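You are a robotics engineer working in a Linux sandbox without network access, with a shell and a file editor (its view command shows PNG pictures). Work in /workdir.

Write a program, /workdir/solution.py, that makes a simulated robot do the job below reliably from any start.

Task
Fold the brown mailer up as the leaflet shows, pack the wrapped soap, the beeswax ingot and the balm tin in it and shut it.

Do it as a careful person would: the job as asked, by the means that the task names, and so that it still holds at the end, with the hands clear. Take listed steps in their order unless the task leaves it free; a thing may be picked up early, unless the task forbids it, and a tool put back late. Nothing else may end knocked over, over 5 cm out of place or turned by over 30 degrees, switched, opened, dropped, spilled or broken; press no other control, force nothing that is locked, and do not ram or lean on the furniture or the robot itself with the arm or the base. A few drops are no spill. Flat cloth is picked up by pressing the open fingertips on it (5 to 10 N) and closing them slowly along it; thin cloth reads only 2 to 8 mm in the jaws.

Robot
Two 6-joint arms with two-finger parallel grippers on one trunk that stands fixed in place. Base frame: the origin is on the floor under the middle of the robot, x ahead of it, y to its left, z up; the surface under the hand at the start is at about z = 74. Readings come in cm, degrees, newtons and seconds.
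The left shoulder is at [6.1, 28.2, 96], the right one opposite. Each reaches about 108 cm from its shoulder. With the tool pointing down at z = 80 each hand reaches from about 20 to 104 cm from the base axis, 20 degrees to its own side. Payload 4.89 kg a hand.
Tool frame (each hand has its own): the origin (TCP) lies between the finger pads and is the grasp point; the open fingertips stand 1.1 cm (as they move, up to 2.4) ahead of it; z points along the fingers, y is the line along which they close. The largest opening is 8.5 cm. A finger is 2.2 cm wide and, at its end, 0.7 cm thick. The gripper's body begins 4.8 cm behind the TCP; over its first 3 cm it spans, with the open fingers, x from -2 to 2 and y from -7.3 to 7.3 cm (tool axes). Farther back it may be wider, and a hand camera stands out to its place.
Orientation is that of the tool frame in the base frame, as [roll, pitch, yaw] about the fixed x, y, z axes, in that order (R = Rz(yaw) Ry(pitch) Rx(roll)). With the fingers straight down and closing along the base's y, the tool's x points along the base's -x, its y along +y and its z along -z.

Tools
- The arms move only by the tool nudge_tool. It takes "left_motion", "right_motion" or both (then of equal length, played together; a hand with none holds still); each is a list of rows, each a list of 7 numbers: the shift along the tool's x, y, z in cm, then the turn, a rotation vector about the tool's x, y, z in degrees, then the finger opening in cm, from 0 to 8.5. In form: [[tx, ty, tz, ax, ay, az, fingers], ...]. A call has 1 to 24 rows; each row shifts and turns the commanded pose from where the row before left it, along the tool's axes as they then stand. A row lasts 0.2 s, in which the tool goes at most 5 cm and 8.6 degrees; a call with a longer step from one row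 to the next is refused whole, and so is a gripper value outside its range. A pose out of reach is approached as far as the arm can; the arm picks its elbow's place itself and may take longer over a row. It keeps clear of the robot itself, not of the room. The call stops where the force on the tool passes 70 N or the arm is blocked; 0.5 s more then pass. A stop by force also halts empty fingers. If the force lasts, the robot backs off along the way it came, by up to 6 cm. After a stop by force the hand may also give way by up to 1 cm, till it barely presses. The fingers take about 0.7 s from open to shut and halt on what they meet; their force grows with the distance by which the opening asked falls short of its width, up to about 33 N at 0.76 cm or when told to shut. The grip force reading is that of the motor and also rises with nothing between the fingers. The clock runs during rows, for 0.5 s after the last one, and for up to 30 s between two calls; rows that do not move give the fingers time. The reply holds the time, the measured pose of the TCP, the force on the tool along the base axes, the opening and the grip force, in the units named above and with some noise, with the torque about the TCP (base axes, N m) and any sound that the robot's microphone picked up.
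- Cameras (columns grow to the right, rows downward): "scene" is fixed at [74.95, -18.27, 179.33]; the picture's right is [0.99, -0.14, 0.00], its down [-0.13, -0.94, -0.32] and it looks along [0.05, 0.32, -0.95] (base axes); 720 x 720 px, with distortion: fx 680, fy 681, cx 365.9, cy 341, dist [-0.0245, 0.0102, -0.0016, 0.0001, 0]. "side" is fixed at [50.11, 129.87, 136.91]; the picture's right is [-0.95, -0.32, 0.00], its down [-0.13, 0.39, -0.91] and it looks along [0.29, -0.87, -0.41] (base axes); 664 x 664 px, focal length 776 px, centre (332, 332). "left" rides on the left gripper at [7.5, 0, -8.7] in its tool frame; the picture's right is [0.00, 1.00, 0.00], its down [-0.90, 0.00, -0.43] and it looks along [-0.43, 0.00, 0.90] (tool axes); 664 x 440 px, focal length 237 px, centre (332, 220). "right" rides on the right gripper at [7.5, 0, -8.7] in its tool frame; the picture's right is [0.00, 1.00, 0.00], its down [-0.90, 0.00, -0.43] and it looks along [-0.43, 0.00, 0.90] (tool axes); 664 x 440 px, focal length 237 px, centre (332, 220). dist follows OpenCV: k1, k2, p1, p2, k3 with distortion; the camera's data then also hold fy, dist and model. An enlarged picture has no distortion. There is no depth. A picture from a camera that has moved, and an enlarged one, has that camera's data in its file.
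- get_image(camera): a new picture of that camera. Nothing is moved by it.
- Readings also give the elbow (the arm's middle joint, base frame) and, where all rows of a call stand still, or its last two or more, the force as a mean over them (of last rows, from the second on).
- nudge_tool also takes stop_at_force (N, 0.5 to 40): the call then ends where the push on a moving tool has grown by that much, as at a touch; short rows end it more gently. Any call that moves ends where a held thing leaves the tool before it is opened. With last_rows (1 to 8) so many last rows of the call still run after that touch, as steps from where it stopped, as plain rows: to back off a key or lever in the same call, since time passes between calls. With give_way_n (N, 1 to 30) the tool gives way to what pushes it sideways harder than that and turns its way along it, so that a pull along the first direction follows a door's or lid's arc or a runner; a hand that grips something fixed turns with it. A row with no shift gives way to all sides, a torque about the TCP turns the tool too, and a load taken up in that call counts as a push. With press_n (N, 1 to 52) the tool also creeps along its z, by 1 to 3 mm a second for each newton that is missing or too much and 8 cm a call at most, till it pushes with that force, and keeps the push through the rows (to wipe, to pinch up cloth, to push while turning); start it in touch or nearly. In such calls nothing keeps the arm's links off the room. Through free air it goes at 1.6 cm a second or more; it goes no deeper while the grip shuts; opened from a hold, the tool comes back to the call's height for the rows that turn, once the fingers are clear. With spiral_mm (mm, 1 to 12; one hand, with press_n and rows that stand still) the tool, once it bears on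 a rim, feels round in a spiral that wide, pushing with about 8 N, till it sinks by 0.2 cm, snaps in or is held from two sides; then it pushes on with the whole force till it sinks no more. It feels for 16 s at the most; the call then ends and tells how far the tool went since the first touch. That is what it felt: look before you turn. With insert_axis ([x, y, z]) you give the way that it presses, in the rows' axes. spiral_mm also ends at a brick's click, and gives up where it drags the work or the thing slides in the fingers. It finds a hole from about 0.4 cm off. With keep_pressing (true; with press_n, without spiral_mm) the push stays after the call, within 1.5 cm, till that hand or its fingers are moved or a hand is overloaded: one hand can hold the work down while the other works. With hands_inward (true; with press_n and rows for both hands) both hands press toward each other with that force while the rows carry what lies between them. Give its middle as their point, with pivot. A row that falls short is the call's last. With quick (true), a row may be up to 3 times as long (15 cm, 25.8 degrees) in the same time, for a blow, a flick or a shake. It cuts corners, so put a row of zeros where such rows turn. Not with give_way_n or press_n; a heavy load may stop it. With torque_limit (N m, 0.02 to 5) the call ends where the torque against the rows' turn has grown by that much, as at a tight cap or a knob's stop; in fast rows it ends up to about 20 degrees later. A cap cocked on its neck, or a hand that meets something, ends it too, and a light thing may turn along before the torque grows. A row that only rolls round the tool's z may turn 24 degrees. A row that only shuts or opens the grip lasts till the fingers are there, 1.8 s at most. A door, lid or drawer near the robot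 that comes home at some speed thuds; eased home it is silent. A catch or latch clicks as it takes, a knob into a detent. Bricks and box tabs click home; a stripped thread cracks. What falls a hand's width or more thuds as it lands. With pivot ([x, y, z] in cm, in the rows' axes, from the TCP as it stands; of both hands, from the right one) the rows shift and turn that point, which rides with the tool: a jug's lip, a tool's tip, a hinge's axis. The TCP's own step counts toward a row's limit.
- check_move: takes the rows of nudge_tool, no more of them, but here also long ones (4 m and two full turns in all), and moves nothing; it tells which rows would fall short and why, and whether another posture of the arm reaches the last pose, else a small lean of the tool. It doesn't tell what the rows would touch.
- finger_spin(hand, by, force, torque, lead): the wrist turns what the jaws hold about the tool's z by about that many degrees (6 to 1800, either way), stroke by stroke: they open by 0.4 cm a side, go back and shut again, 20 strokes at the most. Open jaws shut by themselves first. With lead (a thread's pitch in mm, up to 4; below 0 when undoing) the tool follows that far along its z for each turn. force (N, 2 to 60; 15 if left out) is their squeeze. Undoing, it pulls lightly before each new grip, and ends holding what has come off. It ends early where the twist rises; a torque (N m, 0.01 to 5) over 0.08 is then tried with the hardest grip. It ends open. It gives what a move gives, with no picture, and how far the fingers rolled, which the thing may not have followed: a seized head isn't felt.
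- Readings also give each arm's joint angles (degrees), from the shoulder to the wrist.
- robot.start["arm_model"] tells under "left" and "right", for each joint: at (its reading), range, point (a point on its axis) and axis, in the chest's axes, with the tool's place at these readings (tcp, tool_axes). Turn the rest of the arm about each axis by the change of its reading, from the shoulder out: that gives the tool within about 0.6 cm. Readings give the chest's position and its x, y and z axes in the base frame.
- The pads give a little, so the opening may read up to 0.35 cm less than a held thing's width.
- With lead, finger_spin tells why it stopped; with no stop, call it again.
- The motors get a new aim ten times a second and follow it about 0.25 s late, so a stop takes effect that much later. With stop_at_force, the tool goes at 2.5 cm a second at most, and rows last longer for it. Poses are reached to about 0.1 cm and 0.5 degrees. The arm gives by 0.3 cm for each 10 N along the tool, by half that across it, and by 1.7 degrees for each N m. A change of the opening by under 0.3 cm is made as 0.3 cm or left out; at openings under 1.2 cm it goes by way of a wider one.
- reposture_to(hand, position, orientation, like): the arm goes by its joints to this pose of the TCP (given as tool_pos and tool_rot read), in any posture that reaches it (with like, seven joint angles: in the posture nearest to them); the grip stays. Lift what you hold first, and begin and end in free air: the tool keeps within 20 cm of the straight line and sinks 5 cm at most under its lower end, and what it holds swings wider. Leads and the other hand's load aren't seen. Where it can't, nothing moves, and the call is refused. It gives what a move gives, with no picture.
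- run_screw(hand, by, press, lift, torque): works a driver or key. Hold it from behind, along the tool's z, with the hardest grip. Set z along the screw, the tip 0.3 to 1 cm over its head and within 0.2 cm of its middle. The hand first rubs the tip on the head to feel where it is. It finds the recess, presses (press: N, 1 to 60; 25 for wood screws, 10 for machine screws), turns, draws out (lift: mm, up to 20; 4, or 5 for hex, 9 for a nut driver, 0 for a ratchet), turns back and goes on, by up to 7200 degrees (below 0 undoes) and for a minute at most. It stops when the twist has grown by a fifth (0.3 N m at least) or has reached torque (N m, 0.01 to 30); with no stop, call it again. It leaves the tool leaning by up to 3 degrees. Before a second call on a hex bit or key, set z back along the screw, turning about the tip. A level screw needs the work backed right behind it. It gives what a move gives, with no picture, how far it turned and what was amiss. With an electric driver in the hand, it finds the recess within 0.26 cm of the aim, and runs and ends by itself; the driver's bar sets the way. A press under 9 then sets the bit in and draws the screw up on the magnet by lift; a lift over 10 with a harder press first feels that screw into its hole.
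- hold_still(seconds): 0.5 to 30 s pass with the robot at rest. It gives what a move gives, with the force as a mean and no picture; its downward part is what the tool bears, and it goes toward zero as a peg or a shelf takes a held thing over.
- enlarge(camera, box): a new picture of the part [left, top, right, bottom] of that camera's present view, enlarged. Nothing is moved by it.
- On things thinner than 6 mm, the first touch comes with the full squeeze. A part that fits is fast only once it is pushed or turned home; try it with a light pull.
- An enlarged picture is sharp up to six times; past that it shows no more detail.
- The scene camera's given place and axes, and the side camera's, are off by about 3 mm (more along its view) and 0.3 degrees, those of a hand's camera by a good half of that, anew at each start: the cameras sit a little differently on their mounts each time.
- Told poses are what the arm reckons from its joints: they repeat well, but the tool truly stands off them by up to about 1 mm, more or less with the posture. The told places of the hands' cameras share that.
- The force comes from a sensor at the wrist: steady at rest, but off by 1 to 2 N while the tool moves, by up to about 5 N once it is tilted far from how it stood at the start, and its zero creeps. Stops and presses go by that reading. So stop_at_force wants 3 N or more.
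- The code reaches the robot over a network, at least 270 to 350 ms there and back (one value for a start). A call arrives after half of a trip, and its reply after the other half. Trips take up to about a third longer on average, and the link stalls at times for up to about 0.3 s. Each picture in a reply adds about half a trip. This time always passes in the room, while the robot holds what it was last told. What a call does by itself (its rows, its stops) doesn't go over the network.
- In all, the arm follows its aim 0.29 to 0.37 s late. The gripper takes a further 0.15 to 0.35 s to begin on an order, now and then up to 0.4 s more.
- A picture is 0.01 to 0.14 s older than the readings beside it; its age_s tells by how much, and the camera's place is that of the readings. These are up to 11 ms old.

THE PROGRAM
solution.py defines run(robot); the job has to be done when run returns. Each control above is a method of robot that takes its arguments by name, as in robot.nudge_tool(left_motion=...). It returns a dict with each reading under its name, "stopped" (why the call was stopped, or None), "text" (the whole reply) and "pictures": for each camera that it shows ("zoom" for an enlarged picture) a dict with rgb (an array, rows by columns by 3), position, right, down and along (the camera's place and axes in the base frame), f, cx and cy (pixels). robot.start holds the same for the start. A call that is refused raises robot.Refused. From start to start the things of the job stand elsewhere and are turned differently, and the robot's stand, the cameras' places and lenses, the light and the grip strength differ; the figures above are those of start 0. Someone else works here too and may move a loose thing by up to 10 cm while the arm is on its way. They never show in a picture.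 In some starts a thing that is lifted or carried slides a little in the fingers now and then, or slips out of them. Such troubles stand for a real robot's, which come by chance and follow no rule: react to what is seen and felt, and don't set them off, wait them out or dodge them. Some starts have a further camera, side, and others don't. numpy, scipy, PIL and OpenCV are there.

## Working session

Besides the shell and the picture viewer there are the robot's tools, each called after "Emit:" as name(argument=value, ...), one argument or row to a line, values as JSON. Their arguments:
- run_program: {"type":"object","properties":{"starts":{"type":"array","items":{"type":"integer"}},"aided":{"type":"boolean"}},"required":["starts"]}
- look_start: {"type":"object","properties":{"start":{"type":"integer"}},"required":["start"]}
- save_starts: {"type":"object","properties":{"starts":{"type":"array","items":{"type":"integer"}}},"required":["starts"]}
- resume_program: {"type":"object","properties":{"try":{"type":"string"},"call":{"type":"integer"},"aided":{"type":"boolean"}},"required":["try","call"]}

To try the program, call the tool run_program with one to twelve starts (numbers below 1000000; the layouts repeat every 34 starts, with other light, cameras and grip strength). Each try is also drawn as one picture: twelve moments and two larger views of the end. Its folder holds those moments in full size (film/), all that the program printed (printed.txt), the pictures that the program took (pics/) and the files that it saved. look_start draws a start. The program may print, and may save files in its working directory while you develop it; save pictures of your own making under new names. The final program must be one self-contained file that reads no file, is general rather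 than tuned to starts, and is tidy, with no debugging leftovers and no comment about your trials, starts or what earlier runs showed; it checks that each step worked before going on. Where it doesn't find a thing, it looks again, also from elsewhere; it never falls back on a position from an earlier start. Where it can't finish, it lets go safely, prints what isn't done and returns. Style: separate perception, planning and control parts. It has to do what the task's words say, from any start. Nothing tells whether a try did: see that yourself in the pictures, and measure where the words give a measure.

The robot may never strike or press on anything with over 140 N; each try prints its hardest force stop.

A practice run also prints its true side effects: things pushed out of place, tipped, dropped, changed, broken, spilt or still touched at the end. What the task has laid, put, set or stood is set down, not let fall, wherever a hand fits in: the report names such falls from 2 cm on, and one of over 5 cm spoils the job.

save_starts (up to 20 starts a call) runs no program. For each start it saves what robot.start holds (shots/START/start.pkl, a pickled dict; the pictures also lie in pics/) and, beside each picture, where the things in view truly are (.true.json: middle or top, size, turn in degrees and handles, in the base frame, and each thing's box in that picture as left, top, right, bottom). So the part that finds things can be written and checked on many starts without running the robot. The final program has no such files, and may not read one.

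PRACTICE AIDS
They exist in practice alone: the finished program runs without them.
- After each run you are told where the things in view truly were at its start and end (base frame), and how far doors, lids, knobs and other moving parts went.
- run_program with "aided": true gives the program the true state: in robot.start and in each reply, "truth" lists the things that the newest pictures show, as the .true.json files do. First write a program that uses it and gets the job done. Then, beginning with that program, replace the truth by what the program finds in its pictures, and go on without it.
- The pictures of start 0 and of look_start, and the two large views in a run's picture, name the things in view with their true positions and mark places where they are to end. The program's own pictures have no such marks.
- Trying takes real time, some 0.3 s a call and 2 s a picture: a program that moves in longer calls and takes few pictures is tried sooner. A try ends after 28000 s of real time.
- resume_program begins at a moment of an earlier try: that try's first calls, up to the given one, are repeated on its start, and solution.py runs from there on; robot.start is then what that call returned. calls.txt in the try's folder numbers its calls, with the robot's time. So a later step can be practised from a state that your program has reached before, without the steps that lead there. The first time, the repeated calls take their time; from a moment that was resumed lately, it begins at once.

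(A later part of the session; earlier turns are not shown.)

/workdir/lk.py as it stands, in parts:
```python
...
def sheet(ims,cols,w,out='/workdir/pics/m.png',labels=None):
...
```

View /workdir/pics/end_left.png

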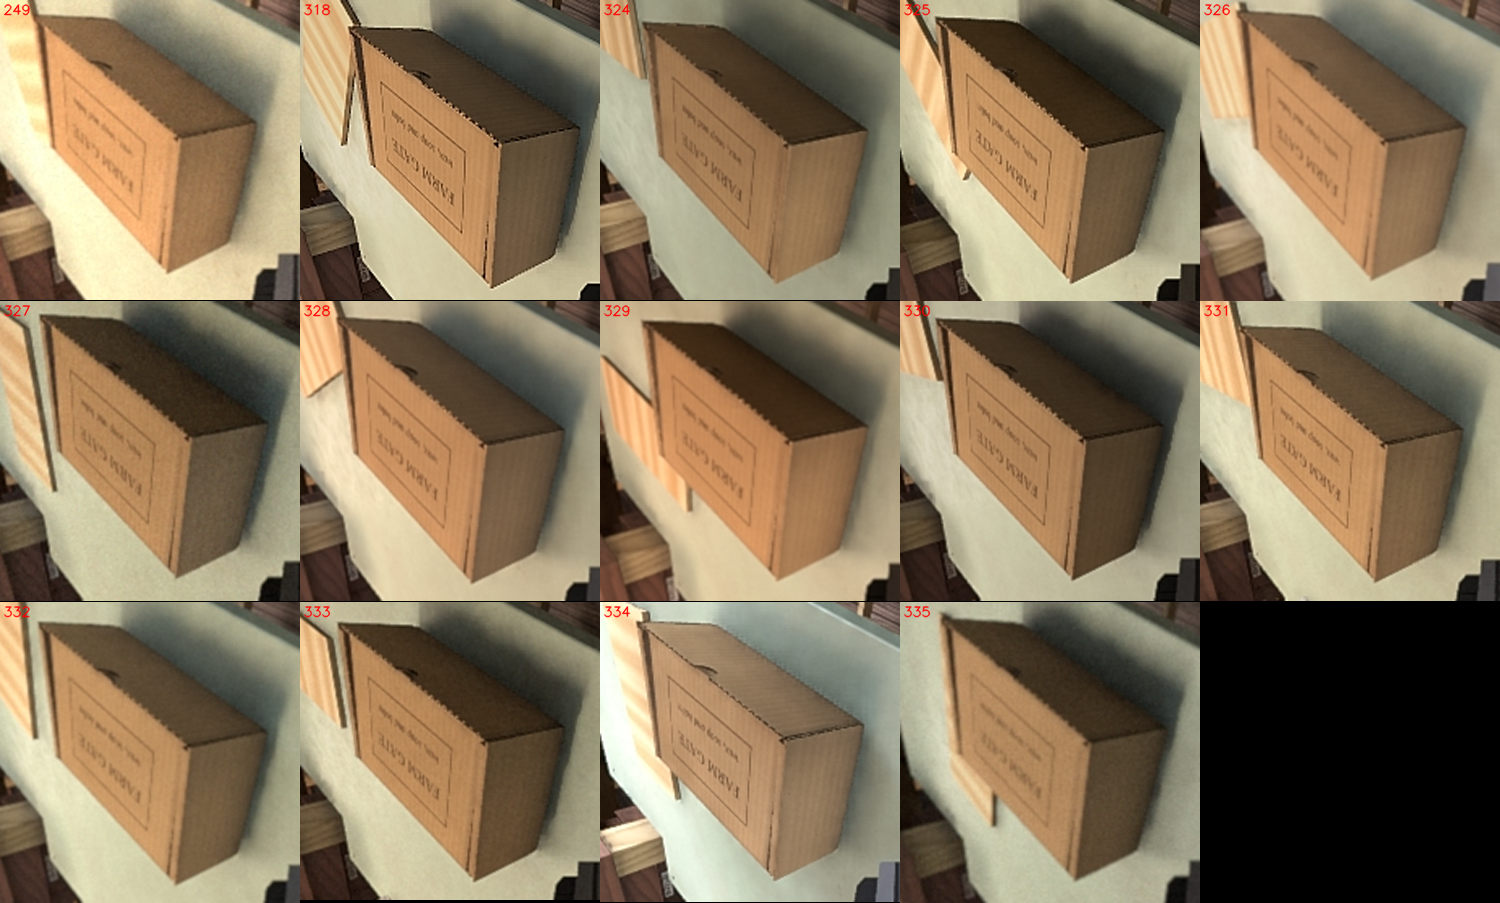

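View /workdir/pics/end_right.png

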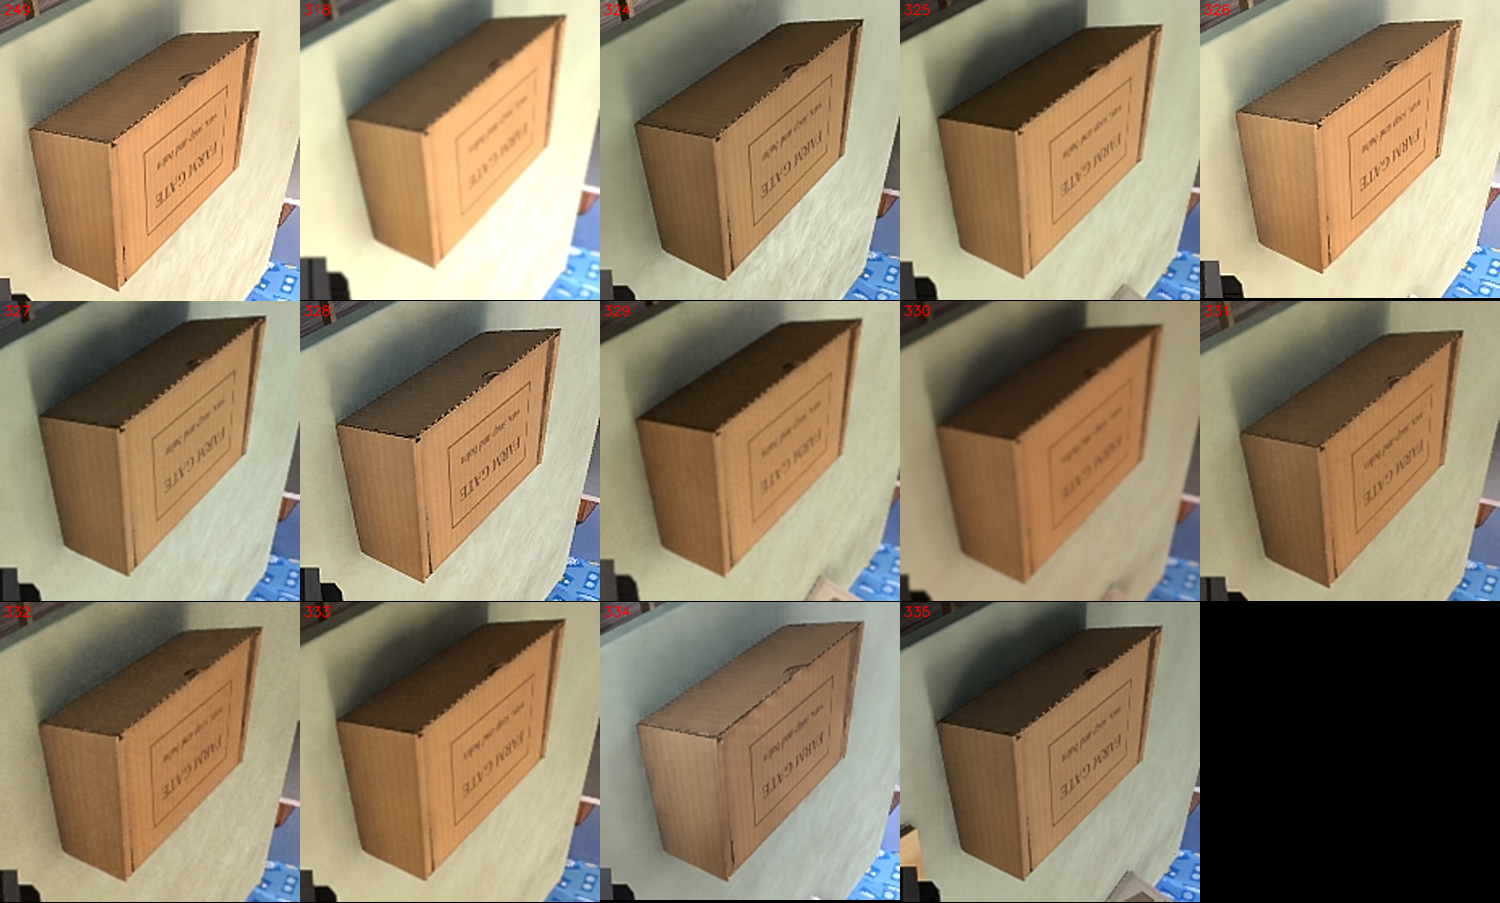

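View /workdir/pics/end_zoom.png

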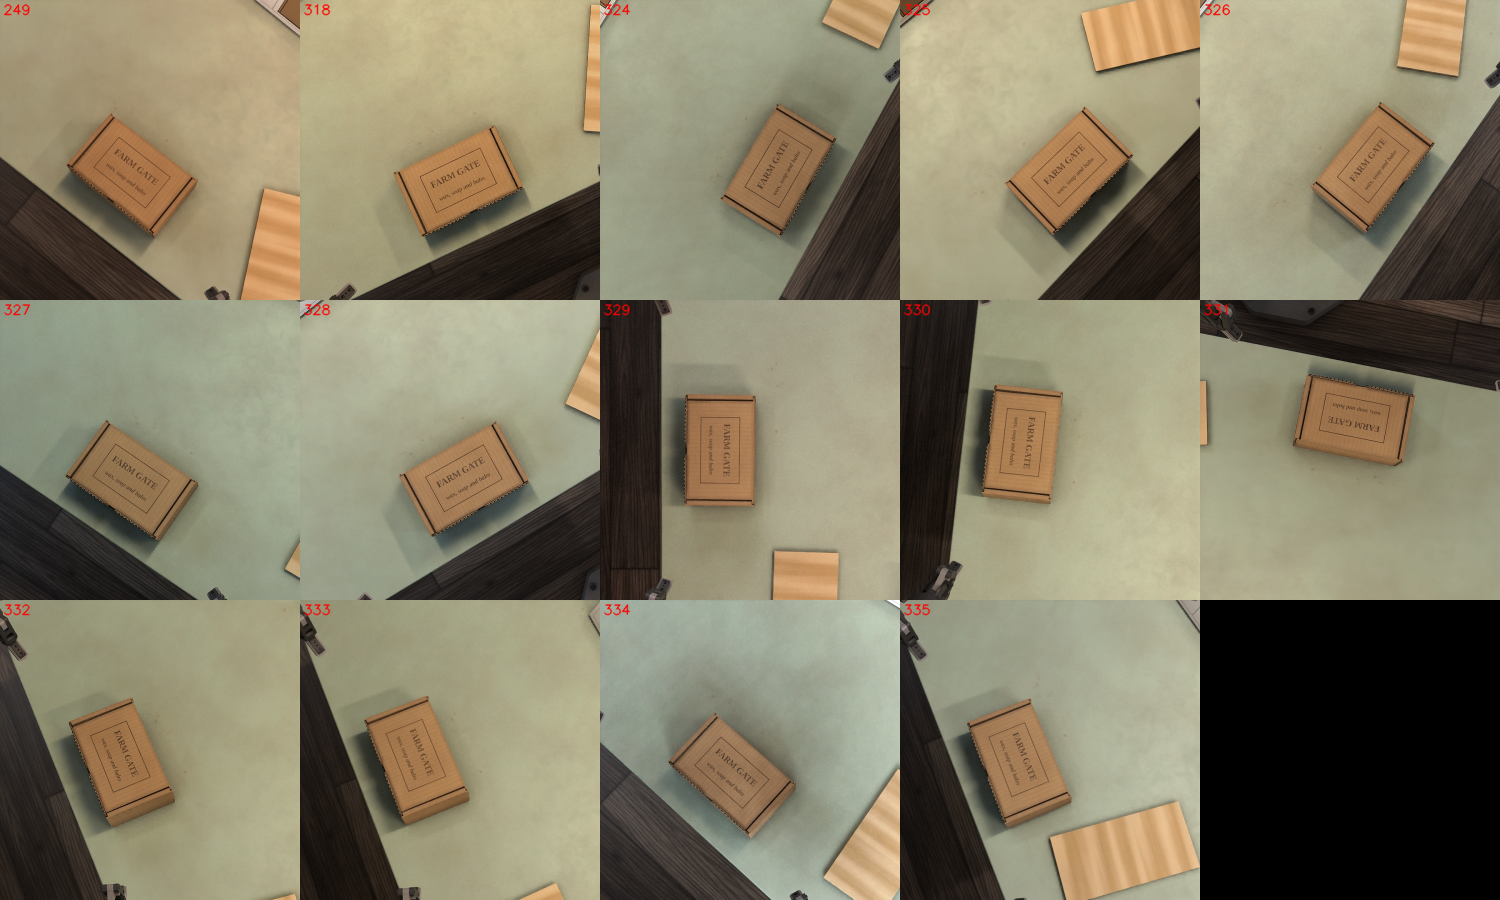

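```bash
cd /workdir && grep -n "no longer where" -B28 -A12 solution.py | sed -n 1,90p; echo; awk '$2>465 && $2<660' runs/068_start335/calls.txt | grep -v nudge | tr '\n' ';'; echo; ls runs/068_start335/pics/*.png | xargs -n1 basename | sed -n '/^2[3-9]\|^3[0-4]/p' | tr '\n' ' '
```

```text
1476-        arms, box, obstacles = self.arms, self.eyes.box, self.eyes.obstacles(others)
1477-        ways = ranked_grips(good, spot, box, obstacles, tried)
1478-        u, v, _ = box.to_local(spot.origin)
1479-        boxed = over_floor(box, spot.origin)
1480-        if boxed and room(ways[0].pose, obstacles) < 0:
1481-            self.push_aside(good, np.sign(u), u, v)
1482-            return
1483-        grip = next((grip for grip in ways
1484-                     if arms.reaches(RIGHT, [grasping(spot, grip.pose.R, 13, OPEN), grip.pose])), None)
1485-        if grip is None:
1486-            raise Failure(f"the {good.name} is out of reach")
1487-        tried.append(grip.kind)
1488-        self.pick(good, spot, grip)
1489-        if grip.width > good.width:
1490-            over = grasping(spot, grip.pose.R, 0, grip.width)
1491-            self.carry([box.local_pose(shifted(squeezing(over), way_out(good, spot, box, obstacles) + UP * 4))])
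1492-            self.set_down()
1493-        else:
1494-            places = [box.to_local(other.origin)[:2] for other in others.values()]
1495-            self.stow(good, side, () if boxed else way_round((u, v), places))
1496-
1497-    def pick(self, good, spot, grip):
1498-        """Feel down astride a good, see that it is still there, and lift it."""
1499-        arms, eyes, (_, R, opening) = self.arms, self.eyes, grip.pose
1500-        arms.move({RIGHT: [grasping(spot, R, z, opening) for z in (12, 5)]})
1501-        view = eyes.view("right")
1502-        seen = spot if view.washed_out(spot.origin, 6) else eyes.find_goods(view, spot.origin, 9, 0.5).get(good)
1503-        if not seen or not seen.near(spot, 1.5, 10, good.period):
1504:            raise Failure(f"the {good.name} is no longer where it was seen")
1505-        if good is not TIN:
1506-            R = rot(UP, wrap(seen.yaw - spot.yaw, 180)) @ R
1507-        arms.move({RIGHT: [grasping(seen, R, 4.5, opening)]})
1508-        arms.move({RIGHT: [grasping(seen, R, -1.2, opening)]}, speed=0.3, stop_at_force=4)
1509-        ground = lowest(arms.commanded[RIGHT]) - seen.origin[2]
1510-        still = eyes.fit_good(good, eyes.view("right"), place_of(seen), 0.5)
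1511-        if ground > 1.2 or not still or not still.near(seen, 1.0, 10, good.period):
1512-            raise Failure(f"the fingers did not get around the {good.name}")
1513-        hold = partial(grasping, seen, R, gap=grip.width)
1514-        arms.move({RIGHT: [hold(ground + 0.3)._replace(gap=opening)] + [squeezing(hold(ground + 0.3))] * 2})
1515-        self.load = grip.width
1516-        self.carry([eyes.box.local_pose(squeezing(hold(ground + 3.9)))], speed=1.5)

195 466.8 s get_image;196 467.3 s get_image;197 467.8 s enlarge;199 473.9 s get_image;200 474.4 s get_image;201 474.9 s enlarge;206 489.4 s get_image;207 489.9 s get_image;208 490.4 s enlarge;210 494.4 s get_image;211 494.9 s enlarge;212 496.0 s check_move;214 500.5 s get_image;217 507.0 s get_image;222 520.3 s get_image;223 520.8 s get_image;224 521.2 s enlarge;234 544.9 s get_image;235 545.4 s enlarge;238 552.6 s get_image;239 553.0 s enlarge;240 554.2 s check_move;242 560.3 s get_image;246 570.6 s get_image;247 571.1 s get_image;248 571.6 s enlarge;250 575.5 s get_image;251 576.0 s enlarge;252 577.3 s check_move;254 582.4 s get_image;257 589.0 s get_image;262 600.1 s get_image;263 600.6 s get_image;264 601.1 s enlarge;273 623.9 s get_image;274 624.4 s enlarge;277 630.3 s get_image;278 630.8 s enlarge;279 631.9 s check_move;281 634.2 s get_image;284 640.6 s get_image;289 650.0 s get_image;290 650.5 s get_image;291 651.0 s enlarge;
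233_left.png 234_right.png 236_zoom.png 238_left.png 239_right.png 240_zoom.png 245_left.png 246_right.png 247_zoom.png 250_right.png 251_zoom.png 254_right.png 257_right.png 262_left.png 264_right.png 265_zoom.png 275_right.png 276_zoom.png 280_right.png 281_zoom.png 284_right.png 288_left.png 289_right.png 290_zoom.png 292_right.png 293_zoom.png 297_right.png 300_right.png 305_left.png 306_right.png 307_zoom.png 317_right.png 318_zoom.png 321_right.png 322_zoom.png 325_right.png 328_right.png 334_left.png 335_right.png 336_zoom.png 342_right.png 343_zoom.png 346_left.png 347_right.png 348_zoom.png 
```

```bash
cd /workdir && python3 -c "
import lk,numpy as np
from PIL import Image
n=['251_zoom','276_zoom','281_zoom','293_zoom','280_right','284_right','292_right','297_right']
lk.sheet([np.array(Image.open(f'runs/068_start335/pics/{k}.png').convert('RGB')) for k in n],4,400,labels=n)
"; python3 -m py_compile solution.py && cmp solution.py runs/068_start335/solution.py && echo same; grep -n "open(\|pickle\|truth\|imwrite\|\.save(" solution.py
```

```text
same
```

View /workdir/pics/m.png

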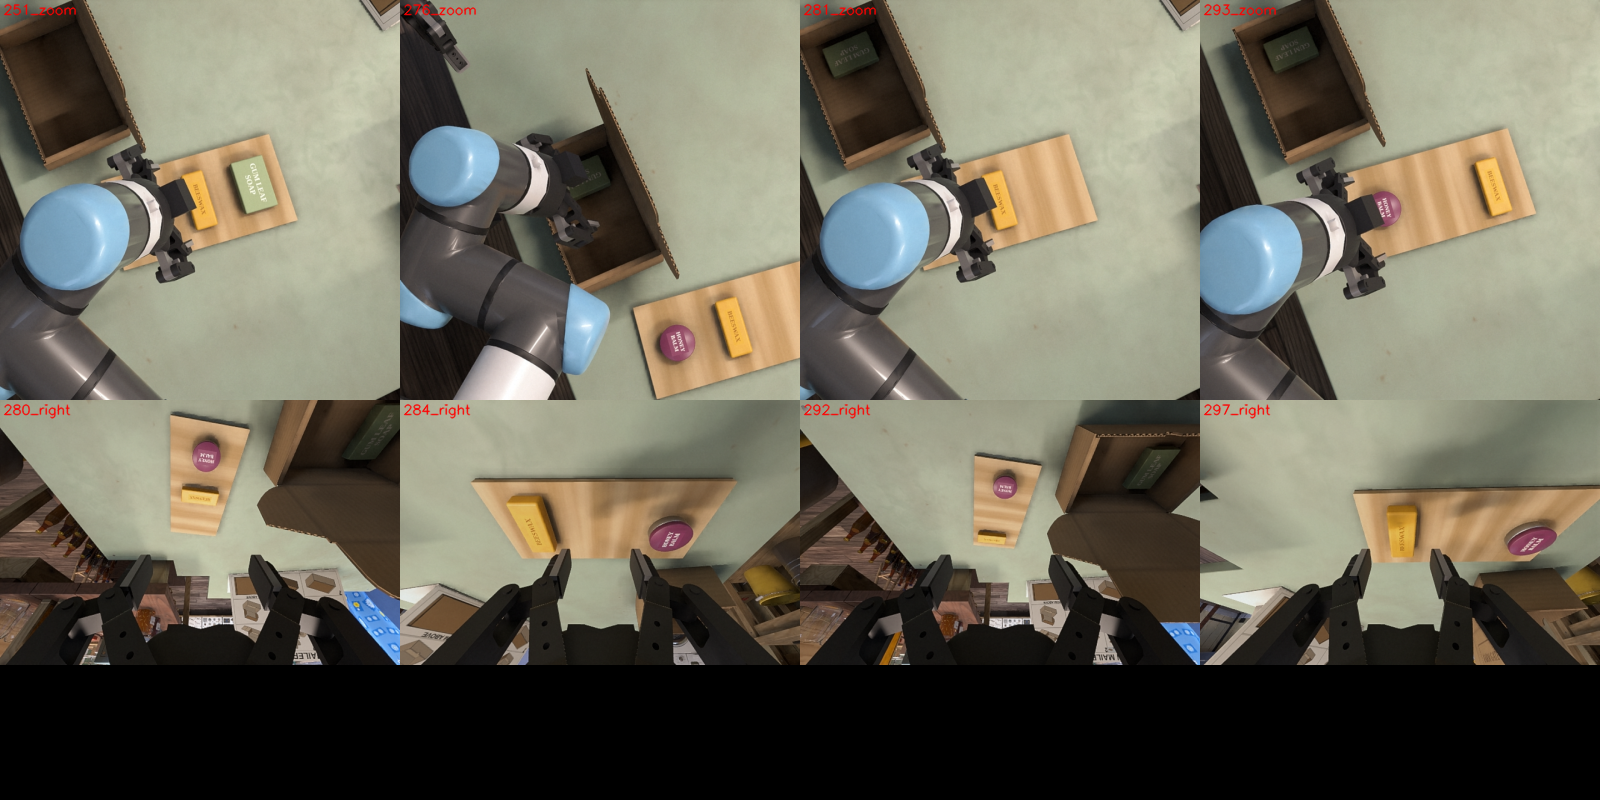

